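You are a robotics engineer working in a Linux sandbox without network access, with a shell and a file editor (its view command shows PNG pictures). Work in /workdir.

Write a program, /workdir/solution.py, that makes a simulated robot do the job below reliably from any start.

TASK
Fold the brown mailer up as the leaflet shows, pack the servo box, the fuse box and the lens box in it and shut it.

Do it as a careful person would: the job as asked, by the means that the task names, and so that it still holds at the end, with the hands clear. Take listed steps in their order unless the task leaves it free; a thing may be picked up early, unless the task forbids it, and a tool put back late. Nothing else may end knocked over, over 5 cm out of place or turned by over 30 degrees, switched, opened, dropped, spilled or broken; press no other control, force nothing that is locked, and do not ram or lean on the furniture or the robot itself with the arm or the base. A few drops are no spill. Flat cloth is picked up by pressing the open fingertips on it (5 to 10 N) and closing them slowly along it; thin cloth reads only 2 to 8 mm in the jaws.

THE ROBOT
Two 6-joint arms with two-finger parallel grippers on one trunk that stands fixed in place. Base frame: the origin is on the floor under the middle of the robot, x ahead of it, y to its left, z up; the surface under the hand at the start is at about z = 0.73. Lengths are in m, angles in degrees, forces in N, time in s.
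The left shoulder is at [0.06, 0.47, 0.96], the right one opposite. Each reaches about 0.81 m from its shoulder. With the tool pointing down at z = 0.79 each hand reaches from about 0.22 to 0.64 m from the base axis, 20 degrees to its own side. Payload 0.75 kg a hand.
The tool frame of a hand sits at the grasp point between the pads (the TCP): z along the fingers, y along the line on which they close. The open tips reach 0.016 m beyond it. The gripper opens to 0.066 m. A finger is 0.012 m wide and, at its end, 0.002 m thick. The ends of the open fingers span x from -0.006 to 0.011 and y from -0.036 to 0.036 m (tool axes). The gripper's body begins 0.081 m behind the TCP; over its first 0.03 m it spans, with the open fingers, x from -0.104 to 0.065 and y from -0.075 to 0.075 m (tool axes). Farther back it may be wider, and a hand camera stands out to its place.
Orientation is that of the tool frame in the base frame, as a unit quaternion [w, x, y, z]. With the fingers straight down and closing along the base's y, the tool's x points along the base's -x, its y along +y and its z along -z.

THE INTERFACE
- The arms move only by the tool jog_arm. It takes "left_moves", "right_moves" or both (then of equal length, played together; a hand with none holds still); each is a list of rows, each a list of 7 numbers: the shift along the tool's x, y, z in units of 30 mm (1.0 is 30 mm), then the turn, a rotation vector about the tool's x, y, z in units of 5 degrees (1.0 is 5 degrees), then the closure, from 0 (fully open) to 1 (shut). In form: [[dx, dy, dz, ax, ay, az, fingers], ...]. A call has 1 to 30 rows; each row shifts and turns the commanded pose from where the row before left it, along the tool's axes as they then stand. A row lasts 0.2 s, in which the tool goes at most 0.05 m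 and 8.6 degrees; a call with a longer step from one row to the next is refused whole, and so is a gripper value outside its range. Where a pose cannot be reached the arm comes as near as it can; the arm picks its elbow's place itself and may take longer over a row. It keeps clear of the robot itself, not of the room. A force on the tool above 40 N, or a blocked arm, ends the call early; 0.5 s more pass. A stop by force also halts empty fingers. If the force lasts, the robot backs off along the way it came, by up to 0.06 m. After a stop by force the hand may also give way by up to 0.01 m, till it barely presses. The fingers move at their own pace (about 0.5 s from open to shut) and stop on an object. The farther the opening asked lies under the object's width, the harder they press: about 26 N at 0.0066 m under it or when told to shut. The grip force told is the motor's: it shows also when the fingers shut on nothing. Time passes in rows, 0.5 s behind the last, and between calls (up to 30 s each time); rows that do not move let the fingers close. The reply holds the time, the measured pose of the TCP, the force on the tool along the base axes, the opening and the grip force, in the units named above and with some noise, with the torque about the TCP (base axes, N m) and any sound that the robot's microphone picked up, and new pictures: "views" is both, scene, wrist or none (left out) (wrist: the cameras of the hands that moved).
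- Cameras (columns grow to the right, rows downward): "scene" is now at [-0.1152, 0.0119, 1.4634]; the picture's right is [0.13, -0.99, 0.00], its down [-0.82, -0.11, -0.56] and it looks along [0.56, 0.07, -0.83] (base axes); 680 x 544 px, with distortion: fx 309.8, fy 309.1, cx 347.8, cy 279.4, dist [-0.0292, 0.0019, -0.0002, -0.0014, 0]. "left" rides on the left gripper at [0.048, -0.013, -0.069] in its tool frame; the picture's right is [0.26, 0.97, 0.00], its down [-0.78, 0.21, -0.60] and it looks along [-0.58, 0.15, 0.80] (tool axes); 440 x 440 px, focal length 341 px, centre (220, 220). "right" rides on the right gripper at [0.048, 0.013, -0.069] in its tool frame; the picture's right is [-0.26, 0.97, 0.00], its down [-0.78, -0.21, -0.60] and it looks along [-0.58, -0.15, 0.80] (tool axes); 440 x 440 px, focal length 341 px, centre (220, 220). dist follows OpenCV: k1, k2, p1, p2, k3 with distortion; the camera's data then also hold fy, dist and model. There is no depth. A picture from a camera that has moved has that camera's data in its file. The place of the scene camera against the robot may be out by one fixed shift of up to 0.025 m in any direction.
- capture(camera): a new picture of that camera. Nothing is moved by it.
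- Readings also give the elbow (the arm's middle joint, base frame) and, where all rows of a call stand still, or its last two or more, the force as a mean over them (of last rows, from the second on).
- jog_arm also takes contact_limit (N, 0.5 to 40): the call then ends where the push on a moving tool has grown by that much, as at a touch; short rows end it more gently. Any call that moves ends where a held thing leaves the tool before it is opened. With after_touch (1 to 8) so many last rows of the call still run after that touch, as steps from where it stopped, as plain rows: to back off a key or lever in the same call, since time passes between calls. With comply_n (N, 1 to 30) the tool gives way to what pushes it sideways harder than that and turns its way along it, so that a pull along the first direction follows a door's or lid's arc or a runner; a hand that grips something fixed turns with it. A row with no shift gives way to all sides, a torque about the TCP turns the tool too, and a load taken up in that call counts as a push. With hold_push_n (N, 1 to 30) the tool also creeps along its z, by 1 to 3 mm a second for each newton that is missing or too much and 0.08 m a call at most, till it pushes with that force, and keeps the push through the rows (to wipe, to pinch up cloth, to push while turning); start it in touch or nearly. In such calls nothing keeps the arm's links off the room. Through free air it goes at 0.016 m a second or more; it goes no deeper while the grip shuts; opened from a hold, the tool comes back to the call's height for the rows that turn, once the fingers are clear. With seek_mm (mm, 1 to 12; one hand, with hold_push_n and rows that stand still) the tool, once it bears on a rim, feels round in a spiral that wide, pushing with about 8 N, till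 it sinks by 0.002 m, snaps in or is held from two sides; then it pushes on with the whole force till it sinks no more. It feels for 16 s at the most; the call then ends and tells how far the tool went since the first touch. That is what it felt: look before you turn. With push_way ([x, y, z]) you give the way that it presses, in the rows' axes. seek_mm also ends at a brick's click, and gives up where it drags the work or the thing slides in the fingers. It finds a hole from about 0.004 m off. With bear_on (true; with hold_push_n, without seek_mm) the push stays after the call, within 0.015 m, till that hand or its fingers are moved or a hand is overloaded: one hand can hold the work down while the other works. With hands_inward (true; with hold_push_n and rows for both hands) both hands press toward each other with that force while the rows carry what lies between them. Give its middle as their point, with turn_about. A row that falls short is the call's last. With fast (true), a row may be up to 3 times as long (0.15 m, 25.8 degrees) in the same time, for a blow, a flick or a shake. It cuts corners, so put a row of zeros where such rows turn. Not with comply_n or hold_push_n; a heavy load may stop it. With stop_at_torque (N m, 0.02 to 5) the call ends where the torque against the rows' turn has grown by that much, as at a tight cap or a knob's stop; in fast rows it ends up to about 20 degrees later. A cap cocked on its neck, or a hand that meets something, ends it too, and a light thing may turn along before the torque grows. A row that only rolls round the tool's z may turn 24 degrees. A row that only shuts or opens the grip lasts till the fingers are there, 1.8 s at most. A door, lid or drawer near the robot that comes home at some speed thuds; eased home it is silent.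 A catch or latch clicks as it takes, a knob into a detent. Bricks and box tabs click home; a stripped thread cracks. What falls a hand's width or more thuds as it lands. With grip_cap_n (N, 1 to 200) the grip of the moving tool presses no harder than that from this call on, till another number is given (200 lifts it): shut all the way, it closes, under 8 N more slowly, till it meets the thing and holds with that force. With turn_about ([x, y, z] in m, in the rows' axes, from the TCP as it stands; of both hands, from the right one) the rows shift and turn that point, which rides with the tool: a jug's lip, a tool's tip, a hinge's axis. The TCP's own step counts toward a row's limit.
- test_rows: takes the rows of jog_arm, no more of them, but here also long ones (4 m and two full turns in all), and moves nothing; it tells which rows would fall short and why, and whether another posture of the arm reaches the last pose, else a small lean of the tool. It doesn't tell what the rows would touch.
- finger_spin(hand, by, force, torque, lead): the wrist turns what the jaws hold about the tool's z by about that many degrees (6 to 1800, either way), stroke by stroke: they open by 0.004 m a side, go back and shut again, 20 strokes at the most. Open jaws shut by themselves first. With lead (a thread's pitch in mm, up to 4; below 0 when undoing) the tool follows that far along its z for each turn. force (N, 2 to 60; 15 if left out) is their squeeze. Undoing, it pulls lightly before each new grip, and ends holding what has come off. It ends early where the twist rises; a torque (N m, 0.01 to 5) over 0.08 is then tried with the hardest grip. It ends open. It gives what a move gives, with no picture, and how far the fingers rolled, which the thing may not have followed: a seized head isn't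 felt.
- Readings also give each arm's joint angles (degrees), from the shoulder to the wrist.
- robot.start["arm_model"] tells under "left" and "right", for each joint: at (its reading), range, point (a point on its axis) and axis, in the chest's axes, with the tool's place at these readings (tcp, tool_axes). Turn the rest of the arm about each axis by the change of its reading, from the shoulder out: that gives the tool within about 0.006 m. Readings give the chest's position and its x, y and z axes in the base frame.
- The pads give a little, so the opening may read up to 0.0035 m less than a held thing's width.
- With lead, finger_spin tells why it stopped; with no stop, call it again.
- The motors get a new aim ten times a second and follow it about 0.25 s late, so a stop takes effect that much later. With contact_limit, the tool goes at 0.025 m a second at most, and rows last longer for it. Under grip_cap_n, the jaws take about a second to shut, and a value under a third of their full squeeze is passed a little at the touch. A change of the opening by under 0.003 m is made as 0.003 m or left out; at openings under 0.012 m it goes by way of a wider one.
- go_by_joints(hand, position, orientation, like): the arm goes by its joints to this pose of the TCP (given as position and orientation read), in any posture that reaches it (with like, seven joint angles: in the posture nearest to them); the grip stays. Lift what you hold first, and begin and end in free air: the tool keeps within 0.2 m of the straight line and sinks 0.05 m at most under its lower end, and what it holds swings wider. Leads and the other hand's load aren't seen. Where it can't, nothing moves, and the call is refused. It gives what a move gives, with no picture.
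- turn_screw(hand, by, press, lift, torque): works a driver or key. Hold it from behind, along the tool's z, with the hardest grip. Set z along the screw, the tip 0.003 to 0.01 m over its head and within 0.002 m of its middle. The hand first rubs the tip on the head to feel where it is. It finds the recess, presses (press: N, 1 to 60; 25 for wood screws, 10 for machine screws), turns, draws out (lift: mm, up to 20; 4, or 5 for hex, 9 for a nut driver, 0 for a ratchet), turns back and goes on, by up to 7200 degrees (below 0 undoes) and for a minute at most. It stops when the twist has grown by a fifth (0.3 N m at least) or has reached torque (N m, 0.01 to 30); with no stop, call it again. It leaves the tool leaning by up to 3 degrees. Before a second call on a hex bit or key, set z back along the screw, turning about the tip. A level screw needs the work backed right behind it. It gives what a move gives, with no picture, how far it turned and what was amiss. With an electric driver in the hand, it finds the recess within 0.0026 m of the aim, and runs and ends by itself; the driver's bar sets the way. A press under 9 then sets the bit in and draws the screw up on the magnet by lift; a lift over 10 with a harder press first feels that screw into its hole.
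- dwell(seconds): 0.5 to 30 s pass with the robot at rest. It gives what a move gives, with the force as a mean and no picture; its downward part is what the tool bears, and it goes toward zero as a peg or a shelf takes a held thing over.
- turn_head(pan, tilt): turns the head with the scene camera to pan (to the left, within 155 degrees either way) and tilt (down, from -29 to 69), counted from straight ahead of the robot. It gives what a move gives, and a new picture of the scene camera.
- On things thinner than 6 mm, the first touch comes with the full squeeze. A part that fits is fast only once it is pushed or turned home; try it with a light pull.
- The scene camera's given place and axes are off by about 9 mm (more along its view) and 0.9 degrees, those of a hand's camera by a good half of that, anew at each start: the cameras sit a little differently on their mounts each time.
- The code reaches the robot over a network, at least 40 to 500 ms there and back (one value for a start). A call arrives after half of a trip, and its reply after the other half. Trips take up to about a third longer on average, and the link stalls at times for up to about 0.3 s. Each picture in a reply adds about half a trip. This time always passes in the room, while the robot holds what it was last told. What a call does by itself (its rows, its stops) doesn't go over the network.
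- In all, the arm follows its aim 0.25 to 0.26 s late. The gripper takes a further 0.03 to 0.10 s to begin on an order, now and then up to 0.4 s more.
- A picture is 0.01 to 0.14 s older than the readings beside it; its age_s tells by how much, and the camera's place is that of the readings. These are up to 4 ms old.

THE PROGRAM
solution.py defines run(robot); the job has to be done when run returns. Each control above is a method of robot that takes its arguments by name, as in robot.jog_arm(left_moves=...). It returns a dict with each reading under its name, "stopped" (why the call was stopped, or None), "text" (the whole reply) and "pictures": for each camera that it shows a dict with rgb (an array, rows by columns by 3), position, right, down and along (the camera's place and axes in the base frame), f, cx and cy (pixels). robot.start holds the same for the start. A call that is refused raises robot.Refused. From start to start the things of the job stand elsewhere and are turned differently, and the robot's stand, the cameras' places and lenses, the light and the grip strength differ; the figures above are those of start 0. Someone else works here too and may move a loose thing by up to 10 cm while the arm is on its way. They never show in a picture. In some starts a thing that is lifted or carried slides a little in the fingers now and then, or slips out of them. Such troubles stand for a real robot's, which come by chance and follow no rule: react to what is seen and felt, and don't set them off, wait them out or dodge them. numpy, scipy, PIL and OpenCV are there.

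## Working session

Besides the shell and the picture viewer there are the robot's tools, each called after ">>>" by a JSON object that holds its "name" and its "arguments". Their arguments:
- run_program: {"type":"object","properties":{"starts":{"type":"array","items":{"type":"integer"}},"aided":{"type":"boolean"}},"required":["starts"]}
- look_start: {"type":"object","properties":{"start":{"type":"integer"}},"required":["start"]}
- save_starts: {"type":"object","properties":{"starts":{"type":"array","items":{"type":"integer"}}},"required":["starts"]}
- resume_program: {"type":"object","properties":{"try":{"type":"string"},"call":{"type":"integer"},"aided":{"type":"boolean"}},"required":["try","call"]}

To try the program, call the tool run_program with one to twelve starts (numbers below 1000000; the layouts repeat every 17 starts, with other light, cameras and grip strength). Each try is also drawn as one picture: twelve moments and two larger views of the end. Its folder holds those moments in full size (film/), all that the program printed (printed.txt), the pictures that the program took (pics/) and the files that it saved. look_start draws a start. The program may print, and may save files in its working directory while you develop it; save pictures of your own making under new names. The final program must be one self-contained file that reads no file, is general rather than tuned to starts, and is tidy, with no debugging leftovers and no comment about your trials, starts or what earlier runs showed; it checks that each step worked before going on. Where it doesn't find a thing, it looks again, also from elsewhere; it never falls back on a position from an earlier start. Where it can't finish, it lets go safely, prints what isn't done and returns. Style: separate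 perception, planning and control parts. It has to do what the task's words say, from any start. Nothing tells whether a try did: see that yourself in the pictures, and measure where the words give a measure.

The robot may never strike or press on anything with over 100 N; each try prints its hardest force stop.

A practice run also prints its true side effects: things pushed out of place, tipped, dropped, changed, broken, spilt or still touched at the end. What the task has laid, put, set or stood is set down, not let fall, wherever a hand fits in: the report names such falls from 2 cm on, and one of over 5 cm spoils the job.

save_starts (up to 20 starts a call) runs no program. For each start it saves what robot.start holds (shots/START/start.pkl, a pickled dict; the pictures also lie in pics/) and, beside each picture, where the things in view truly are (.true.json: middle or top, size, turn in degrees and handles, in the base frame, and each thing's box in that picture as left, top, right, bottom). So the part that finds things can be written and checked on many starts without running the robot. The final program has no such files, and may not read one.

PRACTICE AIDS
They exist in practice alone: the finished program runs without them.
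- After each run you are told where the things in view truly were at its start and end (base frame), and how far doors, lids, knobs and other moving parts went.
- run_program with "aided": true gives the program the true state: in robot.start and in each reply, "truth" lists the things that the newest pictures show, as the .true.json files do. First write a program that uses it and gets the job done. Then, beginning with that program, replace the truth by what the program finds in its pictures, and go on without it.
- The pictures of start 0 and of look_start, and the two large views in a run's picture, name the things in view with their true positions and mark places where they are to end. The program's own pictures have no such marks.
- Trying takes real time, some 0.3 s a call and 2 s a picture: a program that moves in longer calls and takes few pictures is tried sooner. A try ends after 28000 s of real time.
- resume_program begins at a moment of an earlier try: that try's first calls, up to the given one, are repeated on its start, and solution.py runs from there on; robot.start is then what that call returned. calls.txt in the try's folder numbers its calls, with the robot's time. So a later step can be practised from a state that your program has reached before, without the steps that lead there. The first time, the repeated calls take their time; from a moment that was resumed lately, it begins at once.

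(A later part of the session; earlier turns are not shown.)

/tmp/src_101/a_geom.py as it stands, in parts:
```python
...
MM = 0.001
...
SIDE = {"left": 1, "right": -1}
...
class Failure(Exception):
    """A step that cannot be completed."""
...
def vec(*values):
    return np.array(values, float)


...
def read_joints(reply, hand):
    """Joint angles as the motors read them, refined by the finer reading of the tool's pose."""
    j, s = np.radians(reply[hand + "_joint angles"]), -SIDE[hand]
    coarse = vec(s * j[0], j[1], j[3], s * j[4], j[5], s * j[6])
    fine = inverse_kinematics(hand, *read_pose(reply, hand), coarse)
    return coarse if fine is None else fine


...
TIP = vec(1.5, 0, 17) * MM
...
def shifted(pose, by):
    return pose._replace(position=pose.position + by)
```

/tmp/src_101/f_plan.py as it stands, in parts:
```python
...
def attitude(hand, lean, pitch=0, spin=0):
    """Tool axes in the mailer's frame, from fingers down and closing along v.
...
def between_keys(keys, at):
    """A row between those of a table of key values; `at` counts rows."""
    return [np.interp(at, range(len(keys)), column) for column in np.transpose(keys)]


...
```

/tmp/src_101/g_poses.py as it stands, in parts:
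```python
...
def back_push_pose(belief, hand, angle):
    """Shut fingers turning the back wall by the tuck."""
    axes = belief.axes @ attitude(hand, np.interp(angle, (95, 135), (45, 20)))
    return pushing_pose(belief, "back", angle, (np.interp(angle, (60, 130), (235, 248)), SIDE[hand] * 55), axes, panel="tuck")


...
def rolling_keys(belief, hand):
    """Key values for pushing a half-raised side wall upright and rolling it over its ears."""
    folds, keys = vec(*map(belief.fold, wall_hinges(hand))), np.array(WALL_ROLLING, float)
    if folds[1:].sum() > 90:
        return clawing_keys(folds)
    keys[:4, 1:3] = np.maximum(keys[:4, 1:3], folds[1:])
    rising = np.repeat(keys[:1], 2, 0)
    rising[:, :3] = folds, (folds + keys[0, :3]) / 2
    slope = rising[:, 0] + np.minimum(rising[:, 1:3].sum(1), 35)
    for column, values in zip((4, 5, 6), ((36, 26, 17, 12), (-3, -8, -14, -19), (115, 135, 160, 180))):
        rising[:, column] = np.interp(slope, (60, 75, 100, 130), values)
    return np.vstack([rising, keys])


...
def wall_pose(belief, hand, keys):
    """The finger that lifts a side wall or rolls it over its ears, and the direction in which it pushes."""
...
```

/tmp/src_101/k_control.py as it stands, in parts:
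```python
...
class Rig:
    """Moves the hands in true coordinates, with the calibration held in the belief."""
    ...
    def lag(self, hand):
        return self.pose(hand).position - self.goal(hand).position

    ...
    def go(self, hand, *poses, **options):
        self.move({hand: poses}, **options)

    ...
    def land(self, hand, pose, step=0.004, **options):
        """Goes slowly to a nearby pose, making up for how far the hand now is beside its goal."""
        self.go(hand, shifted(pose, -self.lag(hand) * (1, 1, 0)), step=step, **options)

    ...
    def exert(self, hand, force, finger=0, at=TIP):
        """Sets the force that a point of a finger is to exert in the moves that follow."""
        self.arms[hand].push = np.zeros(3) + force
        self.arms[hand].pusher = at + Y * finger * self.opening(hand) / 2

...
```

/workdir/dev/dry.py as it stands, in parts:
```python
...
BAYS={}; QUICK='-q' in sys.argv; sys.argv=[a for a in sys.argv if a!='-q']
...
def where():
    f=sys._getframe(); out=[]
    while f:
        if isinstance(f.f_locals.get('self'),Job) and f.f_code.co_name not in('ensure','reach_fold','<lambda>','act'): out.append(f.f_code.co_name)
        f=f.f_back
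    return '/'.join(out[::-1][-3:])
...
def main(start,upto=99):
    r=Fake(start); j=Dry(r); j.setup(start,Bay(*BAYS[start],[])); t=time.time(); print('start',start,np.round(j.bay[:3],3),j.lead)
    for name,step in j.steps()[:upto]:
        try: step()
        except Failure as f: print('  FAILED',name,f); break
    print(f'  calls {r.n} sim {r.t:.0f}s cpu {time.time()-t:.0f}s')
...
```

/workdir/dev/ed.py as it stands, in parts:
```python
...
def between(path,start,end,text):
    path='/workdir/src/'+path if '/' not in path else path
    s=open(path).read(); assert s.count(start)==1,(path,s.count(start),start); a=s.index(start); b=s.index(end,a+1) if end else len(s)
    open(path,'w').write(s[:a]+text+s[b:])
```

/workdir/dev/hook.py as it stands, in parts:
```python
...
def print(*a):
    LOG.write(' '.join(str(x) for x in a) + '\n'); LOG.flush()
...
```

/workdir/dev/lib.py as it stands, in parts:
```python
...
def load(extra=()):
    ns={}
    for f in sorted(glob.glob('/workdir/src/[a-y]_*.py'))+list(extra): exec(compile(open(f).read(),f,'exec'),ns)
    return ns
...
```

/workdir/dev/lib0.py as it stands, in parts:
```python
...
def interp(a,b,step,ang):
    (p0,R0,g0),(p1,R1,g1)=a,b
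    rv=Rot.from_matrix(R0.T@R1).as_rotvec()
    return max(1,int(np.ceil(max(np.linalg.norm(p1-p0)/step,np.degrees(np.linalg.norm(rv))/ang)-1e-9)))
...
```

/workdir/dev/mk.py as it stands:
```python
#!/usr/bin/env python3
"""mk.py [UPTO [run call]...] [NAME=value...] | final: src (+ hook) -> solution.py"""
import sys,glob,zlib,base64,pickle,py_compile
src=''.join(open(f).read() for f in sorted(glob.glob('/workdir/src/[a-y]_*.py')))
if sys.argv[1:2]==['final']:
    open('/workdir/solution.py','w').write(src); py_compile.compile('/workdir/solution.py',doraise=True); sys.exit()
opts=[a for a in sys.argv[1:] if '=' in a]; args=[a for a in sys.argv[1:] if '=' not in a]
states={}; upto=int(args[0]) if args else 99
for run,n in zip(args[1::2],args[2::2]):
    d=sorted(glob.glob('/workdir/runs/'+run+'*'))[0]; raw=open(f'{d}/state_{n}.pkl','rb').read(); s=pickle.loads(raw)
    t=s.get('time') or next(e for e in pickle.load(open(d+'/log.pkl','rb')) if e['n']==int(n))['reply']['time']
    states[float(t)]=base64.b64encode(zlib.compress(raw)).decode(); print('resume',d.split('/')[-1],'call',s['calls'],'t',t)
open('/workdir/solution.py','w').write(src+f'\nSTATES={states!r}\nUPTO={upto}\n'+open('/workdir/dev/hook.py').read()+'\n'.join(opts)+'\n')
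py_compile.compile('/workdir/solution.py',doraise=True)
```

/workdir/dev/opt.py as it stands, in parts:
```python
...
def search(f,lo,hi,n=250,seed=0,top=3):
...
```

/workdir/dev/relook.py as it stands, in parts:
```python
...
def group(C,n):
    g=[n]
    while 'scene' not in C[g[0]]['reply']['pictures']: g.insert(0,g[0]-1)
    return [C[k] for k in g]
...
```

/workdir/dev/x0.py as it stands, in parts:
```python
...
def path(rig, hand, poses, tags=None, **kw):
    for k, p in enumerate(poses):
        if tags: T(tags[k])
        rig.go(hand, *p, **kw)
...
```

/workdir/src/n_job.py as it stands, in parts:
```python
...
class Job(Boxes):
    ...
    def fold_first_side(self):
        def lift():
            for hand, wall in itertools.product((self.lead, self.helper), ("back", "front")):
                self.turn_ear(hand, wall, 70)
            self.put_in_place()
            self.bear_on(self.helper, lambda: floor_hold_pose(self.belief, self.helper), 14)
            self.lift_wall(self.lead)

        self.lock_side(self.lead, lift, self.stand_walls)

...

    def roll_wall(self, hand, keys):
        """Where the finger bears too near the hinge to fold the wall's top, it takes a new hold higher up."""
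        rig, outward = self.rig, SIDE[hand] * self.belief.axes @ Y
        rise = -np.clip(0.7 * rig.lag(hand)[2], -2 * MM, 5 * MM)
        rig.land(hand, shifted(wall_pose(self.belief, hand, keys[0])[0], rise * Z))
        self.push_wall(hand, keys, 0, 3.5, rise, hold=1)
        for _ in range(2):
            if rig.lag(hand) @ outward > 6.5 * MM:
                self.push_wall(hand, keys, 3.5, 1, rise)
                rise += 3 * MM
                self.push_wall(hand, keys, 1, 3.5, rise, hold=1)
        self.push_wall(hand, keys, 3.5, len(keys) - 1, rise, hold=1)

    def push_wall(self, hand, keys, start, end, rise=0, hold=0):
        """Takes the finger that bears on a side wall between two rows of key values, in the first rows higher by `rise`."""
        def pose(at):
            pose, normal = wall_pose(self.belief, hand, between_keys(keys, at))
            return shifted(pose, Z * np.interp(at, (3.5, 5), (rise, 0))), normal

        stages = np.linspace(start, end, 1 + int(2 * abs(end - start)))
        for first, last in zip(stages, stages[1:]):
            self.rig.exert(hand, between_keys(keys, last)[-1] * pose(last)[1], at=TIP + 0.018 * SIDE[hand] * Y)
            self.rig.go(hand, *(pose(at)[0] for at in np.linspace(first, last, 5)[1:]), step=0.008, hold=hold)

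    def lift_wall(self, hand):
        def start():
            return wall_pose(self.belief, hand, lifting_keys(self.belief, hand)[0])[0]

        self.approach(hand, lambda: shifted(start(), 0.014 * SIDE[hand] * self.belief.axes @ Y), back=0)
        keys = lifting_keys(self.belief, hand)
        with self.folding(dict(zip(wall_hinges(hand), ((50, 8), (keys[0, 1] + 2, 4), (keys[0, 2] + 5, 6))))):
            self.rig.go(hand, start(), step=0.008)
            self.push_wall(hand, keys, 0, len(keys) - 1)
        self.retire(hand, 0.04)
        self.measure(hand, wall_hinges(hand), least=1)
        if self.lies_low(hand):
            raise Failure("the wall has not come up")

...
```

```bash
cd /workdir; grep -n -B14 -A32 "does not go down" runs/101_start31/log.txt | grep -v near | sed 's/lock_side//; s/| M.*//' | cut -c1-130
```

```text
617-#650 pack/transfer/pick r:104,-193,32 e-1,1,-0 F14,8,-4 w53.7/0 
618-#651 transfer/pick/land r:106,-194,9 e-0,1,2 F-8,-4,2 w53.7/0 
619-#652 transfer/pick/grip r:106,-193,7 e0,1,0 F-4,-2,3 w35.4/13 
620-#653 pack/transfer r:106,-194,33 e0,-0,1 F2,1,-4 w35.4/13 
621-#654 pack/transfer r:-5,-210,92 e17,-175,1 F0,0,2 w35.1/13 
622-#655 pack/transfer r:-18,-73,95 e2,-41,4 F-4,-8,0 w35.1/12 
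623-#656 pack/transfer r:-24,-33,92 e-3,-1,0 F-5,-10,0 w35.1/12 
624-#657 pack/transfer r:-2,-32,37 e2,0,-0 F-4,-8,1 w35.1/13 
625-#658 pack/transfer/land r:3,-31,20 e1,1,3 F-5,-8,6 w35.1/13 
626-#659 pack/transfer/land r:5,-29,19 e1,4,9 F-2,-2,10 w35.1/12 
627-#660 pack/transfer r:-8,-136,144 e-122,64,113 F6,8,-2 w35.1/12 
628-#661 pack/transfer r:53,-200,125 e-57,-4,94 F-8,-5,0 w35.1/13 
629-#662 pack/transfer r:107,-194,33 e0,-0,1 F-12,-7,1 w35.1/13 
630-#663 pack/transfer/land r:107,-194,16 e1,-0,8 F-7,-5,10 w35.1/12 
631:While trying to pack the servo box: the servo box does not go down into its place.
632-#664 recover/let_go/grip r:109,-193,10 e3,1,3 F-3,-2,3 w45.1/0 
633-#665 pack/recover/let_go r:105,-195,21 e-1,-1,1 F13,8,-5 w45.1/0 
634-#666 recover/let_go/back_out r:125,-194,78 e0,-2,1 F-14,-7,1 w45.1/0 
635-#667 recover/let_go/travel r:-106,-422,215 e0,0,2 F4,3,0 w65.9/0 
636-#668 recover/let_go/jump 
637-#669 recover/let_go/travel l:-134,377,214 e-1,-0,1 F0,-0,-2 w65.9/0 
638-#670 recover/let_go/jump 
639-#671 LOOK pack/recover  0.5s dP4.2,3.7,0.8 
640-#673 find_box/inspect/travel r:76,-187,117 e-1,1,-1 F-11,-7,0 w65.9/0 
641-#674 SIGHT box/find_box/inspect right servo True 489,-180,0 true 486,-184,739,179
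642-== 674 t=1507 pack the servo box M387,14,-3 f=89 b=89 ro=90 rt=90 ri=89
643-#675 transfer/pick/travel r:128,-193,73 e2,1,-1 F1,-1,1 w54.0/0 
644-#676 SIGHT pack/transfer/pick right servo True 489,-180,0 true 486,-184,739,179
645-#677 pack/transfer/pick r:103,-194,31 e-1,1,-1 F13,8,-4 w54.0/0 
646-#678 transfer/pick/land r:107,-195,8 e1,0,1 F-4,-2,2 w54.0/0 
647-#679 transfer/pick/grip r:106,-196,6 e1,-1,-1 F-11,-7,2 w35.1/13 
648-#680 pack/transfer r:105,-197,30 e-1,-2,-1 F1,1,-5 w35.1/13 
649-#681 pack/transfer r:-4,-212,92 e18,-176,3 F1,1,2 w35.1/12 
650-#682 pack/transfer r:-20,-72,93 e1,-40,3 F-4,-8,1 w35.1/13 
651-#683 pack/transfer r:-26,-31,90 e-4,1,-0 F-4,-10,1 w35.1/13 
652-#684 pack/transfer r:-4,-31,36 e0,1,1 F-4,-8,3 w35.1/13 
653-#685 pack/transfer/land r:3,-32,15 e-1,1,-0 F-5,-8,3 w35.1/13 
654-#686 pack/transfer/land r:5,-31,10 e0,1,1 F-5,-7,3 w35.1/13 
655-#687 pack/transfer/grip r:6,-32,9 e1,1,-0 F-4,-6,2 w41.3/0 
656-#688 pack/transfer r:-22,-31,90 e-1,1,-1 F6,9,-3 w41.3/0 
657-#689 SIGHT pack/transfer right servo True 397,-14,0 true 395,-19,742,-2
658-== 689 t=1544 pack the fuse box M387,14,-3 f=89 b=89 lfe=90 lt=82 li=98 ro=90 rt=90 ri=89
659-#690 pick/go_home/travel r:-36,-333,215 e73,89,1 F5,4,0 w65.9/0 
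660-#691 pick/go_home/travel r:-110,-421,213 e-2,1,0 F4,2,1 w65.9/0 
661-#692 transfer/pick/travel l:-117,277,69 e-0,-0,-1 F-4,5,3 w65.9/0 
662-#693 SIGHT pack/transfer/pick left fuse True 285,330,177 true 288,327,739,176
663-#694 pack/transfer/pick l:-117,307,32 e-1,-1,-0 F2,-2,3 w65.9/0 
```

```bash
cd /workdir; export OMP_NUM_THREADS=1; dev/E <<'X'
between('n_job.py','    def roll_wall(self, hand, keys):','    def lift_wall(self, hand):','''    def roll_wall(self, hand, keys):
        """Where the finger bears too near the hinge to fold the wall's top, it takes a new hold higher up."""
        rig, outward = self.rig, SIDE[hand] * self.belief.axes @ Y
        first_rise = -np.clip(0.7 * rig.lag(hand)[2], -2 * MM, 5 * MM)
        rig.land(hand, shifted(wall_pose(self.belief, hand, keys[0])[0], first_rise * Z))
        self.push_wall(hand, keys, 0, 1, first_rise, hold=1)
        for rise in first_rise + vec(0, 3, 6) * MM:
            self.push_wall(hand, keys, 1, 3.5, rise, hold=1)
            if rig.lag(hand) @ outward < 7.5 * MM:
                return self.push_wall(hand, keys, 3.5, len(keys) - 1, rise, hold=1)
            self.push_wall(hand, keys, 3.5, 1, rise)
        raise Failure("the wall's top does not give way")

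    def push_wall(self, hand, keys, start, end, rise=0, hold=0):
        """Takes the finger that bears on a side wall between two rows of key values, in the first rows higher by `rise`.

        It pushes square to where the card is at the beginning of each stage, so as not to slip toward the hinge.
        """
        def pose(at):
            pose, normal = wall_pose(self.belief, hand, between_keys(keys, at))
            return shifted(pose, Z * np.interp(at, (3.5, 5), (rise, 0))), normal

        stages = np.linspace(start, end, 1 + int(2 * abs(end - start)))
        for first, last in zip(stages, stages[1:]):
            self.rig.exert(hand, between_keys(keys, last)[-1] * pose(min(first, last))[1], at=TIP + 0.018 * SIDE[hand] * Y)
            self.rig.go(hand, *(pose(at)[0] for at in np.linspace(first, last, 5)[1:]), step=0.008, hold=hold)

''')
sub('g_poses.py','if folds[1:].sum() > 90:','if folds[1:].sum() > 66:',
'''    """Shut fingers turning the back wall by the tuck."""
    axes = belief.axes @ attitude(hand, np.interp(angle, (95, 135), (45, 20)))
''','''    """Shut fingers turning the back wall by the tuck; at first the hand's bulk is turned away from the leaflet."""
    lean, spin = (np.interp(angle, (40, 75, 95, 135), values) for values in ((60, 45, 45, 20), (90, 0, 0, 0)))
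    axes = belief.axes @ attitude(hand, lean, 0, spin)
''')
X
sed -n '/def roll_wall/,/def pinch_wall/p' src/n_job.py | grep -c "def lift_wall"; grep -h "lift_wall/measure" runs/10[01]_start*/log.txt | grep -v LOOK | python3 -c "
import sys,re
v=[]
for l in sys.stdin:
    h=re.search(r' ([lr]):',l).group(1); g=lambda k:int((re.search(rf' {h}{k}=(-?\d+)',l) or [0,'0'])[1]); v.append(g('t')+g('i'))
print(sorted(v))"; (timeout 550 python3 dev/dry.py -q 99 8 2>&1 | cut -c1-160 | head -40) & (timeout 550 python3 dev/dry.py -q 99 10 2>&1 | cut -c1-160 | head -40); wait
```

```text
1
[]
start 10 [-0.328  0.302  0.605] right
   PARK servo ('right', 0, 0) [ 0.341 -0.228] -> [ 0.525 -0.233] 90
   pack servo ('right', 0, 18) [ 0.525 -0.233] -> [ 0.386 -0.06 ] 0
   pack fuse ('left', 1, 26) [0.52  0.158] -> [ 0.406 -0.003] 90
   pack lens ('left', 3, 0) [0.235 0.292] -> [ 0.361 -0.003] 90
While trying to pack the lens box: the lens box does not go down into its place.
  calls 533 sim 1245s cpu 34s
start 8 [-0.228  0.402  0.555] left
   PARK servo ('right', 0, 0) [ 0.353 -0.118] -> [ 0.488 -0.171] 45
   pack servo ('right', 0, 18) [ 0.488 -0.171] -> [ 0.386 -0.012] 0
   PARK fuse ('left', 0, 0) [0.417 0.324] -> [0.413 0.329] 90
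   pack fuse ('left', 1, 26) [0.413 0.329] -> [0.406 0.045] 90
   PARK lens ('left', 0, -12) [0.312 0.39 ] -> [0.313 0.379] 0
   pack lens ('left', 1, 0) [0.313 0.379] -> [0.361 0.045] 90
  calls 550 sim 1296s cpu 37s
```

```bash
cd /workdir; export OMP_NUM_THREADS=1; cat > /tmp/dbg.py <<'X'
import sys; sys.argv=['x','-q']; sys.path.insert(0,'/workdir/dev')
import dry; from dry import *
old=Rig.land
def land(s,h,p,**k):
    old(s,h,p,**k)
    if 'transfer' in where(): print('   ',where(),h,(s.lag(h)*1000).round(1),np.degrees(s.arms[h].joints).round(),np.degrees(read_joints(s.reply,h)).round(),np.degrees(s.arms[h].slack).round(2))
Rig.land=land
BAYS.update(pickle.load(open('/workdir/dev/bays.pkl','rb')))
main(10,9)
X
python3 /tmp/dbg.py | tail -16 | cut -c1-190; grep -h "transfer/land" runs/101_start*/log.txt runs/100_start*/log.txt | grep -o " e[-0-9]*,[-0-9]*,[-0-9]*" | awk -F, '{print $3}' | sort -n | uniq -c | tr '\n' ';'
```

```text
    make_room/park/transfer right [-3.2 -5.4 -9.2] [ 27.  50.  72.   0.  58. -63.] [ 26.  50.  73.  -0.  58. -64.] [-0.3   0.8   0.43 -0.22 -0.13 -0.34]
   pack servo ('right', 0, 18) [ 0.525 -0.233] -> [ 0.386 -0.06 ] 0
    pack/transfer/pick right [-1.   1.7 -5.8] [ 34.  59.  56. -15.  76. -51.] [ 34.  59.  55. -16.  76. -51.] [ 0.3   0.83 -0.43 -0.26 -0.17  0.34]
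    pack_boxes/pack/transfer right [ 2.8 -1.4 -4.9] [  59.   43.   86.  -23.   43. -105.] [  59.   44.   86.  -23.   43. -105.] [-0.3   0.77 -0.42 -0.26 -0.14  0.34]
    pack_boxes/pack/transfer right [ 2.8 -1.4 -4.9] [  59.   44.   86.  -23.   43. -105.] [  59.   45.   86.  -23.   42. -105.] [-0.3   0.77 -0.42 -0.26 -0.14  0.34]
   pack fuse ('left', 1, 26) [0.52  0.158] -> [ 0.406 -0.003] 90
    pack/transfer/pick left [ 1.8  2.  -5.2] [ -26.   47.   83.  -34.   38. -105.] [ -26.   47.   83.  -34.   38. -104.] [ 0.3   0.79 -0.43 -0.27 -0.15  0.34]
    pack_boxes/pack/transfer left [ 3.   1.9 -5.8] [-63.  53.  68.  30.  50.  99.] [-63.  54.  67.  31.  50.  99.] [ 0.3   0.83 -0.44  0.28 -0.14  0.34]
    pack_boxes/pack/transfer left [ 2.9  1.9 -5.9] [-63.  54.  68.  31.  50.  99.] [-63.  55.  67.  31.  50.  98.] [ 0.29  0.83 -0.44  0.28 -0.14 -0.34]
   pack lens ('left', 3, 0) [0.235 0.292] -> [ 0.361 -0.003] 90
    pack/transfer/pick left [-0.1 -2.2 -1.6] [-46.  16. 142.   0.  22. 133.] [-46.  17. 142.  -0.  22. 133.] [-0.3   0.5  -0.35 -0.22 -0.13 -0.34]
    pack_boxes/pack/transfer left [ 1.7  1.4 -6.4] [-57.  58.  53.   0.  69. 123.] [-57.  59.  53.  -0.  69. 123.] [ 0.3   0.85 -0.44 -0.22 -0.13  0.34]
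    pack_boxes/pack/transfer left [-2.6 -2.7  6. ] [-58.  57.  55.   0.  67. 122.] [-58.  57.  56.  -0.  67. 122.] [-0.3  -0.84  0.44 -0.22 -0.13 -0.34]
    pack_boxes/pack/transfer left [-0.1 -2.2 -1.6] [-46.  16. 142.   0.  21. 133.] [-46.  17. 142.  -0.  21. 133.] [-0.3   0.5  -0.35 -0.22 -0.13 -0.34]
While trying to pack the lens box: the lens box does not go down into its place.
  calls 443 sim 1012s cpu 29s
      1 -4;      1 -3;      5 -2;     37 -1;     34 -0;     47 0;     45 1;     15 2;      4 3;      2 4;      1 8;      1 9;
```

```bash
cd /workdir; python3 dev/mk.py 99 RETRIES=8; rm -rf /tmp/src_102; cp -r src /tmp/src_102
```

```text
(no output)
```

>>> {"name": "run_program", "arguments": {"starts": [39,28,32,34,36,38,40,41,42,43,44,47], "aided": true}}

```text
start 39: the program ran to its end; ended at 1932 s after 838 calls; force stops 0; side effects: none; picture: runs/102_start39/film.png
truly, at the start (base frame, m): brown mailer middle [0.323, 0.058, 0.731], turned -111.0 degrees; servo box middle [0.375, -0.202, 0.739], turned 12.0 degrees; brown mailer inside top [0.326, 0.056, 0.733], turned -111.0 degrees; fuse box middle [0.525, 0.35, 0.739], turned 27.0 degrees; lens box middle [0.576, 0.161, 0.739], turned -147.0 degrees; brown mailer left wall top middle [0.378, 0.203, 0.731], turned to 0.0 degrees (shut 90.0, open 0.0); brown mailer left inner wall middle [0.39, 0.233, 0.731], turned to 0.0 degrees (shut 90.0, open 0.0); brown mailer left outer wall middle [0.367, 0.173, 0.731], turned to -0.0 degrees (shut 90.0, open 0.0); brown mailer left front ear middle [0.285, 0.195, 0.731], turned to -0.0 degrees (shut 90.0, open 0.0); brown mailer right back ear middle [0.361, -0.08, 0.731], turned to 0.0 degrees (shut 90.0, open 0.0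); brown mailer right outer wall middle [0.279, -0.057, 0.731], turned to -0.0 degrees (shut 90.0, open 0.0); brown mailer left back ear middle [0.443, 0.135, 0.731], turned to 0.0 degrees (shut 90.0, open 0.0); brown mailer back wall middle [0.403, 0.027, 0.731], turned to -0.0 degrees (shut 90.0, open 0.0); brown mailer right wall top middle [0.267, -0.088, 0.731], turned to 0.0 degrees (shut 90.0, open 0.0); brown mailer right lid wing middle [0.445, -0.1, 0.731], turned to 0.0 degrees (shut 90.0, open 0.0); brown mailer right inner wall middle [0.255, -0.118, 0.731], turned to 0.0 degrees (shut 90.0, open 0.0)
truly, at the end (base frame, m): brown mailer middle [0.377, 0.02, 0.731], turned -93.0 degrees; hopper cover middle [0.3, 0.495, 0.742], turned -90.0 degrees; measuring glass middle [0.405, 0.43, 0.763], turned -70.0 degrees; clamp knob middle [0.28, 0.615, 0.741], turned -90.0 degrees; swing arm middle [0.359, 0.612, 0.741], turned -96.0 degrees; glass cradle middle [0.51, 0.435, 0.742], turned -90.0 degrees; brown mailer left wall top middle [0.381, 0.11, 0.791], turned to 82.3 degrees (shut 90.0, open 0.0); brown mailer left outer wall middle [0.381, 0.113, 0.761], turned to 89.6 degrees (shut 90.0, open 0.0); brown mailer left inner wall middle [0.381, 0.106, 0.762], turned to 97.0 degrees (shut 90.0, open 0.0); stand base middle [0.49, 0.605, 0.741], turned -90.0 degrees; brown mailer left lid wing middle [0.381, 0.097, 0.767], turned to 102.7 degrees (shut 90.0, open 0.0); brown mailer right wall top middle [0.372, -0.07, 0.79], turned to 92.8 degrees (shut 90.0, open 0.0); brown mailer right outer wall middle [0.372, -0.074, 0.761], turned to 89.5 degrees (shut 90.0, open 0.0); brown mailer right inner wall middle [0.373, -0.066, 0.761], turned to 86.5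 degrees (shut 90.0, open 0.0); brown mailer front wall middle [0.32, 0.023, 0.761], turned to 89.4 degrees (shut 90.0, open 0.0); brown mailer lid middle [0.377, 0.02, 0.788], turned to 91.4 degrees (shut 90.0, open 0.0)
truly, parts that move: brown mailer left wall top turns from 90 (shut) to 0 (open) degrees: 0 at the start, -1.7 to 98 on the way, 82.3 at the end; brown mailer left inner wall turns from 90 (shut) to 0 (open) degrees: 0 at the start, 0 to 110.2 on the way, 97 at the end; brown mailer left outer wall turns from 90 (shut) to 0 (open) degrees: -0 at the start, -0.2 to 90.6 on the way, 89.6 at the end; brown mailer left front ear turns from 90 (shut) to 0 (open) degrees: -0 at the start, -2.5 to 159.9 on the way, 89.5 at the end; brown mailer right back ear turns from 90 (shut) to 0 (open) degrees: 0 at the start, -4 to 154.7 on the way, 89.5 at the end; brown mailer right outer wall turns from 90 (shut) to 0 (open) degrees: -0 at the start, -2.4 to 90.7 on the way, 89.5 at the end; brown mailer left back ear turns from 90 (shut) to 0 (open) degrees: 0 at the start, -1.2 to 158.9 on the way, 89.5 at the end; brown mailer back wall turns from 90 (shut) to 0 (open) degrees: -0 at the start, -0.1 to 137.3 on the way, 91 at the end
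DONE

start 28: the program ran to its end; ended at 2066 s after 833 calls; force stops 0; side effects: none; picture: runs/102_start28/film.png
truly, at the start (base frame, m): brown mailer middle [0.3, 0.184, 0.731], turned -114.0 degrees; servo box middle [0.326, -0.127, 0.739], turned -19.0 degrees; brown mailer inside top [0.303, 0.182, 0.733], turned -114.0 degrees; fuse box middle [0.284, 0.432, 0.739], turned -134.0 degrees; lens box middle [0.463, 0.411, 0.739], turned 69.0 degrees; brown mailer right back ear middle [0.33, 0.044, 0.731], turned to 0.0 degrees (shut 90.0, open 0.0); brown mailer right wall top middle [0.236, 0.042, 0.731], turned to 0.0 degrees (shut 90.0, open 0.0); brown mailer right inner wall middle [0.222, 0.012, 0.731], turned to 0.0 degrees (shut 90.0, open 0.0); brown mailer right outer wall middle [0.249, 0.072, 0.731], turned to -0.0 degrees (shut 90.0, open 0.0); measuring glass middle [0.355, 0.53, 0.763], turned -70.0 degrees; brown mailer right lid wing middle [0.413, 0.019, 0.731], turned to 0.0 degrees (shut 90.0, open 0.0); brown mailer back wall middle [0.378, 0.148, 0.731], turned to -0.0 degrees (shut 90.0, open 0.0); brown mailer left inner wall middle [0.377, 0.355, 0.731], turned to 0.0 degrees (shut 90.0, open 0.0); glass cradle middle [0.46, 0.535, 0.742], turned -90.0 degrees; hopper cover middle [0.25, 0.595, 0.742], turned -90.0 degrees; brown mailer left wall top middle [0.364, 0.326, 0.731], turned to 0.0 degrees (shut 90.0, open 0.0)
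truly, at the end (base frame, m): brown mailer middle [0.385, 0.06, 0.731], turned -90.0 degrees; measuring glass middle [0.355, 0.53, 0.763], turned -70.0 degrees; hopper cover middle [0.25, 0.595, 0.742], turned -90.0 degrees; brown mailer left wall top middle [0.385, 0.15, 0.791], turned to 87.1 degrees (shut 90.0, open 0.0); glass cradle middle [0.46, 0.535, 0.742], turned -90.0 degrees; brown mailer left outer wall middle [0.385, 0.153, 0.761], turned to 89.5 degrees (shut 90.0, open 0.0); brown mailer left inner wall middle [0.385, 0.146, 0.762], turned to 92.2 degrees (shut 90.0, open 0.0); brown mailer left lid wing middle [0.386, 0.137, 0.767], turned to 102.8 degrees (shut 90.0, open 0.0); brown mailer left back ear middle [0.416, 0.15, 0.759], turned to 89.5 degrees (shut 90.0, open 0.0); clamp knob middle [0.23, 0.715, 0.741], turned -90.0 degrees; swing arm middle [0.309, 0.712, 0.741], turned -96.0 degrees; brown mailer front wall middle [0.328, 0.06, 0.761], turned to 89.5 degrees (shut 90.0, open 0.0); brown mailer lid middle [0.386, 0.06, 0.788], turned to 91.5 degrees (shut 90.0, open 0.0); stand base middle [0.44, 0.705, 0.741], turned -90.0 degrees; brown mailer right wall top middle [0.385, -0.03, 0.79], turned to 93.9 degrees (shut 90.0, open 0.0); brown mailer back wall middle [0.441, 0.06, 0.761], turned to 90.9 degrees (shut 90.0, open 0.0)
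truly, parts that move: brown mailer right back ear turns from 90 (shut) to 0 (open) degrees: 0 at the start, -4 to 153.6 on the way, 89.5 at the end; brown mailer right wall top turns from 90 (shut) to 0 (open) degrees: 0 at the start, -0.7 to 98 on the way, 93.9 at the end; brown mailer right inner wall turns from 90 (shut) to 0 (open) degrees: 0 at the start, 0 to 107.8 on the way, 85.4 at the end; brown mailer right outer wall turns from 90 (shut) to 0 (open) degrees: -0 at the start, -4.1 to 90.7 on the way, 89.6 at the end; brown mailer right lid wing turns from 90 (shut) to 0 (open) degrees: 0 at the start, 0 to 172 on the way, 102.8 at the end; brown mailer back wall turns from 90 (shut) to 0 (open) degrees: -0 at the start, -0.1 to 137.4 on the way, 90.9 at the end; brown mailer left inner wall turns from 90 (shut) to 0 (open) degrees: 0 at the start, 0 to 109.5 on the way, 92.2 at the end; brown mailer left wall top turns from 90 (shut) to 0 (open) degrees: 0 at the start, -1.4 to 97.9 on the way, 87.1 at the end
DONE

start 32: the program ran to its end; ended at 2029 s after 809 calls; force stops 0; side effects: none; picture: runs/102_start32/film.png
truly, at the start (base frame, m): brown mailer middle [0.23, 0.191, 0.731], turned -107.0 degrees; servo box middle [0.45, -0.067, 0.739], turned -84.0 degrees; brown mailer inside top [0.234, 0.19, 0.733], turned -107.0 degrees; fuse box middle [0.394, 0.412, 0.739], turned 25.0 degrees; lens box middle [0.439, 0.321, 0.739], turned -70.0 degrees; brown mailer right back ear middle [0.278, 0.057, 0.731], turned to 0.0 degrees (shut 90.0, open 0.0); brown mailer right outer wall middle [0.195, 0.073, 0.731], turned to -0.0 degrees (shut 90.0, open 0.0); brown mailer right wall top middle [0.185, 0.042, 0.731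], turned to 0.0 degrees (shut 90.0, open 0.0); brown mailer right lid wing middle [0.364, 0.042, 0.731], turned to 0.0 degrees (shut 90.0, open 0.0); brown mailer right inner wall middle [0.176, 0.011, 0.731], turned to 0.0 degrees (shut 90.0, open 0.0); brown mailer back wall middle [0.313, 0.166, 0.731], turned to -0.0 degrees (shut 90.0, open 0.0); brown mailer lid middle [0.393, 0.142, 0.731], turned to -0.0 degrees (shut 90.0, open 0.0); measuring glass middle [0.305, 0.48, 0.763], turned -70.0 degrees; brown mailer tuck flap middle [0.471, 0.118, 0.731], turned to -0.0 degrees (shut 90.0, open 0.0); glass cradle middle [0.41, 0.485, 0.742], turned -90.0 degrees; brown mailer left back ear middle [0.344, 0.277, 0.731], turned to 0.0 degrees (shut 90.0, open 0.0)
truly, at the end (base frame, m): measuring glass middle [0.305, 0.48, 0.763], turned -70.0 degrees; glass cradle middle [0.41, 0.485, 0.742], turned -90.0 degrees; swing arm middle [0.259, 0.662, 0.741], turned -96.0 degrees; stand base middle [0.39, 0.655, 0.741], turned -90.0 degrees; brown mailer left wall top middle [0.379, 0.097, 0.791], turned to 86.5 degrees (shut 90.0, open 0.0); brown mailer right wall top middle [0.372, -0.083, 0.79], turned to 92.1 degrees (shut 90.0, open 0.0); brown mailer left outer wall middle [0.379, 0.1, 0.761], turned to 89.5 degrees (shut 90.0, open 0.0); brown mailer right outer wall middle [0.372, -0.087, 0.761], turned to 89.5 degrees (shut 90.0, open 0.0); brown mailer left inner wall middle [0.378, 0.093, 0.762], turned to 92.8 degrees (shut 90.0, open 0.0); brown mailer right inner wall middle [0.372, -0.079, 0.761], turned to 87.2 degrees (shut 90.0, open 0.0); brown mailer left lid wing middle [0.379, 0.084, 0.767], turned to 102.8 degrees (shut 90.0, open 0.0);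 parcel tape roll middle [0.63, 0.34, 0.754], turned 90.0 degrees; chalk box middle [0.57, -0.182, 0.742], turned -86.0 degrees; bean stand leaflet middle [0.599, 0.655, 0.863], turned -90.0 degrees; brown mailer front wall middle [0.319, 0.009, 0.761], turned to 89.3 degrees (shut 90.0, open 0.0); brown mailer lid middle [0.376, 0.007, 0.788], turned to 91.3 degrees (shut 90.0, open 0.0)
truly, parts that move: brown mailer right back ear turns from 90 (shut) to 0 (open) degrees: 0 at the start, -1.1 to 151.7 on the way, 89.5 at the end; brown mailer right outer wall turns from 90 (shut) to 0 (open) degrees: -0 at the start, -1.9 to 90.6 on the way, 89.5 at the end; brown mailer right wall top turns from 90 (shut) to 0 (open) degrees: 0 at the start, -0.4 to 98.3 on the way, 92.1 at the end; brown mailer right lid wing turns from 90 (shut) to 0 (open) degrees: 0 at the start, 0 to 172 on the way, 102.7 at the end; brown mailer right inner wall turns from 90 (shut) to 0 (open) degrees: 0 at the start, 0 to 107.6 on the way, 87.2 at the end; brown mailer back wall turns from 90 (shut) to 0 (open) degrees: -0 at the start, -0.1 to 135.1 on the way, 91.1 at the end; brown mailer lid turns from 90 (shut) to 0 (open) degrees: -0 at the start, -1.6 to 91.5 on the way, 91.3 at the end; brown mailer tuck flap turns from 90 (shut) to 0 (open) degrees: -0 at the start, -0 to 106.1 on the way, 88.2 at the end
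DONE

start 34: the program ran to its end; ended at 1904 s after 793 calls; force stops 0; side effects: none; picture: runs/102_start34/film.png
truly, at the start (base frame, m): brown mailer middle [0.343, 0.106, 0.731], turned -91.0 degrees; servo box middle [0.517, -0.097, 0.739], turned -16.0 degrees; brown mailer inside top [0.347, 0.106, 0.733], turned -91.0 degrees; fuse box middle [0.496, 0.279, 0.739], turned 172.0 degrees; lens box middle [0.447, 0.362, 0.739], turned -115.0 degrees; brown mailer right outer wall middle [0.341, -0.017, 0.731], turned to -0.0 degrees (shut 90.0, open 0.0); brown mailer right wall top middle [0.34, -0.05, 0.731], turned to 0.0 degrees (shut 90.0, open 0.0); brown mailer right back ear middle [0.426, -0.01, 0.731], turned to 0.0 degrees (shut 90.0, open 0.0); brown mailer right inner wall middle [0.34, -0.082, 0.731], turned to 0.0 degrees (shut 90.0, open 0.0); brown mailer right front ear middle [0.256, -0.008, 0.731], turned to -0.0 degrees (shut 90.0, open 0.0); brown mailer back wall middle [0.429, 0.105, 0.731], turned to -0.0 degrees (shut 90.0, open 0.0); brown mailer front wall middle [0.257, 0.107, 0.731], turned to 0.0 degrees (shut 90.0, open 0.0); measuring glass middle [0.405, 0.48, 0.763], turned -70.0 degrees; brown mailer left inner wall middle [0.345, 0.294, 0.731], turned to 0.0 degrees (shut 90.0, open 0.0); brown mailer right lid wing middle [0.512, 0.0, 0.731], turned to 0.0 degrees (shut 90.0, open 0.0); brown mailer left wall top middle [0.345, 0.262, 0.731], turned to 0.0 degrees (shut 90.0, open 0.0)
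truly, at the end (base frame, m): measuring glass middle [0.405, 0.48, 0.763], turned -70.0 degrees; hopper cover middle [0.3, 0.545, 0.742], turned -90.0 degrees; glass cradle middle [0.51, 0.485, 0.742], turned -90.0 degrees; clamp knob middle [0.28, 0.665, 0.741], turned -90.0 degrees; swing arm middle [0.359, 0.662, 0.741], turned -96.0 degrees; brown mailer left wall top middle [0.393, 0.105, 0.791], turned to 84.1 degrees (shut 90.0, open 0.0); brown mailer left outer wall middle [0.393, 0.108, 0.761], turned to 89.6 degrees (shut 90.0, open 0.0); brown mailer left inner wall middle [0.393, 0.101, 0.762], turned to 95.2 degrees (shut 90.0, open 0.0); brown mailer right wall top middle [0.388, -0.076, 0.79], turned to 93.7 degrees (shut 90.0, open 0.0); brown mailer left lid wing middle [0.393, 0.092, 0.767], turned to 102.8 degrees (shut 90.0, open 0.0); brown mailer right outer wall middle [0.388, -0.079, 0.761], turned to 89.6 degrees (shut 90.0, open 0.0); brown mailer right inner wall middle [0.388, -0.072, 0.761], turned to 85.6 degrees (shut 90.0, open 0.0); stand base middle [0.49, 0.655, 0.741], turned -90.0 degrees; brown mailer front wall middle [0.333, 0.016, 0.761], turned to 89.5 degrees (shut 90.0, open 0.0); brown mailer tuck flap middle [0.336, 0.016, 0.76], turned to 88.0 degrees (shut 90.0, open 0.0); brown mailer lid middle [0.391, 0.015, 0.788], turned to 91.5 degrees (shut 90.0, open 0.0)
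truly, parts that move: brown mailer right outer wall turns from 90 (shut) to 0 (open) degrees: -0 at the start, -1.3 to 90.8 on the way, 89.6 at the end; brown mailer right wall top turns from 90 (shut) to 0 (open) degrees: 0 at the start, -0.6 to 98.5 on the way, 93.7 at the end; brown mailer right back ear turns from 90 (shut) to 0 (open) degrees: 0 at the start, -2.8 to 152.3 on the way, 89.5 at the end; brown mailer right inner wall turns from 90 (shut) to 0 (open) degrees: 0 at the start, 0 to 107.4 on the way, 85.6 at the end; brown mailer right front ear turns from 90 (shut) to 0 (open) degrees: -0 at the start, -6.6 to 168.4 on the way, 89.5 at the end; brown mailer back wall turns from 90 (shut) to 0 (open) degrees: -0 at the start, -0.1 to 136.5 on the way, 90.9 at the end; brown mailer front wall turns from 90 (shut) to 0 (open) degrees: 0 at the start, 0 to 139.3 on the way, 89.5 at the end; brown mailer left inner wall turns from 90 (shut) to 0 (open) degrees: 0 at the start, 0 to 106.6 on the way, 95.2 at the end
DONE

start 36: the program ran to its end; ended at 2040 s after 856 calls; force stops 0; side effects: none; picture: runs/102_start36/film.png
truly, at the start (base frame, m): brown mailer middle [0.318, -0.035, 0.731], turned -114.0 degrees; servo box middle [0.349, -0.276, 0.739], turned 32.0 degrees; brown mailer inside top [0.322, -0.036, 0.733], turned -114.0 degrees; fuse box middle [0.408, 0.239, 0.739], turned 119.0 degrees; lens box middle [0.269, 0.169, 0.739], turned 66.0 degrees; brown mailer left inner wall middle [0.395, 0.137, 0.731], turned to 0.0 degrees (shut 90.0, open 0.0); brown mailer left wall top middle [0.382, 0.108, 0.731], turned to 0.0 degrees (shut 90.0, open 0.0); brown mailer left outer wall middle [0.368, 0.078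, 0.731], turned to -0.0 degrees (shut 90.0, open 0.0); brown mailer left front ear middle [0.288, 0.105, 0.731], turned to -0.0 degrees (shut 90.0, open 0.0); brown mailer left back ear middle [0.442, 0.036, 0.731], turned to 0.0 degrees (shut 90.0, open 0.0); brown mailer right back ear middle [0.349, -0.174, 0.731], turned to 0.0 degrees (shut 90.0, open 0.0); brown mailer back wall middle [0.397, -0.069, 0.731], turned to -0.0 degrees (shut 90.0, open 0.0); brown mailer right outer wall middle [0.268, -0.147, 0.731], turned to -0.0 degrees (shut 90.0, open 0.0); brown mailer left lid wing middle [0.517, -0.009, 0.731], turned to 0.0 degrees (shut 90.0, open 0.0); brown mailer right wall top middle [0.255, -0.177, 0.731], turned to 0.0 degrees (shut 90.0, open 0.0); brown mailer front wall middle [0.24, 0.0, 0.731], turned to 0.0 degrees (shut 90.0, open 0.0)
truly, at the end (base frame, m): brown mailer middle [0.378, -0.023, 0.732], turned -88.0 degrees; servo box middle [0.382, -0.058, 0.742], turned -177.0 degrees; brown mailer inside top [0.382, -0.023, 0.733], turned -88.0 degrees; fuse box middle [0.402, 0.002, 0.742], turned -89.0 degrees; lens box middle [0.36, 0.0, 0.742], turned 92.0 degrees; measuring glass middle [0.355, 0.38, 0.763], turned -70.0 degrees; hopper cover middle [0.25, 0.445, 0.742], turned -90.0 degrees; clamp knob middle [0.23, 0.565, 0.741], turned -90.0 degrees; swing arm middle [0.309, 0.562, 0.741], turned -96.0 degrees; glass cradle middle [0.46, 0.385, 0.742], turned -90.0 degrees; stand base middle [0.44, 0.555, 0.741], turned -90.0 degrees; brown mailer right wall top middle [0.38, -0.113, 0.791], turned to 82.2 degrees (shut 90.0, open 0.0); brown mailer right outer wall middle [0.381, -0.116, 0.761], turned to 89.6 degrees (shut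 90.0, open 0.0); brown mailer right inner wall middle [0.38, -0.109, 0.762], turned to 97.1 degrees (shut 90.0, open 0.0); brown mailer right lid wing middle [0.381, -0.1, 0.767], turned to 102.7 degrees (shut 90.0, open 0.0); brown mailer right back ear middle [0.411, -0.112, 0.759], turned to 89.5 degrees (shut 90.0, open 0.0)
truly, parts that move: brown mailer left inner wall turns from 90 (shut) to 0 (open) degrees: 0 at the start, 0 to 110.7 on the way, 85.1 at the end; brown mailer left wall top turns from 90 (shut) to 0 (open) degrees: 0 at the start, -2.9 to 98.2 on the way, 95 at the end; brown mailer left outer wall turns from 90 (shut) to 0 (open) degrees: -0 at the start, -2.8 to 90.6 on the way, 89.6 at the end; brown mailer left front ear turns from 90 (shut) to 0 (open) degrees: -0 at the start, -0 to 158.2 on the way, 89.5 at the end; brown mailer left back ear turns from 90 (shut) to 0 (open) degrees: 0 at the start, -4.5 to 151.1 on the way, 89.5 at the end; brown mailer right back ear turns from 90 (shut) to 0 (open) degrees: 0 at the start, -1.2 to 152 on the way, 89.5 at the end; brown mailer back wall turns from 90 (shut) to 0 (open) degrees: -0 at the start, -0.1 to 137.7 on the way, 91.1 at the end; brown mailer right outer wall turns from 90 (shut) to 0 (open) degrees: -0 at the start, -0.9 to 90.6 on the way, 89.6 at the end
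DONE

start 38: the program ran to its end; ended at 1884 s after 752 calls; force stops 0; side effects: none; picture: runs/102_start38/film.png
truly, at the start (base frame, m): brown mailer middle [0.306, 0.06, 0.731], turned -89.0 degrees; servo box middle [0.438, -0.231, 0.739], turned -18.0 degrees; brown mailer inside top [0.31, 0.06, 0.733], turned -89.0 degrees; fuse box middle [0.296, 0.345, 0.739], turned -11.0 degrees; lens box middle [0.403, 0.298, 0.739], turned 87.0 degrees; brown mailer left inner wall middle [0.304, 0.248, 0.731], turned to 0.0 degrees (shut 90.0, open 0.0); brown mailer left wall top middle [0.305, 0.216, 0.731], turned to 0.0 degrees (shut 90.0, open 0.0); brown mailer left outer wall middle [0.305, 0.183, 0.731], turned to -0.0 degrees (shut 90.0, open 0.0); brown mailer left back ear middle [0.39, 0.175, 0.731], turned to 0.0 degrees (shut 90.0, open 0.0); brown mailer right outer wall middle [0.307, -0.063, 0.731], turned to -0.0 degrees (shut 90.0, open 0.0); brown mailer left front ear middle [0.22, 0.174, 0.731], turned to -0.0 degrees (shut 90.0, open 0.0); brown mailer right front ear middle [0.222, -0.056, 0.731], turned to -0.0 degrees (shut 90.0, open 0.0); brown mailer right wall top middle [0.307, -0.096, 0.731], turned to 0.0 degrees (shut 90.0, open 0.0); measuring glass middle [0.405, 0.43, 0.763], turned -70.0 degrees; brown mailer right inner wall middle [0.308, -0.128, 0.731], turned to 0.0 degrees (shut 90.0, open 0.0); brown mailer left lid wing middle [0.476, 0.165, 0.731], turned to 0.0 degrees (shut 90.0, open 0.0)
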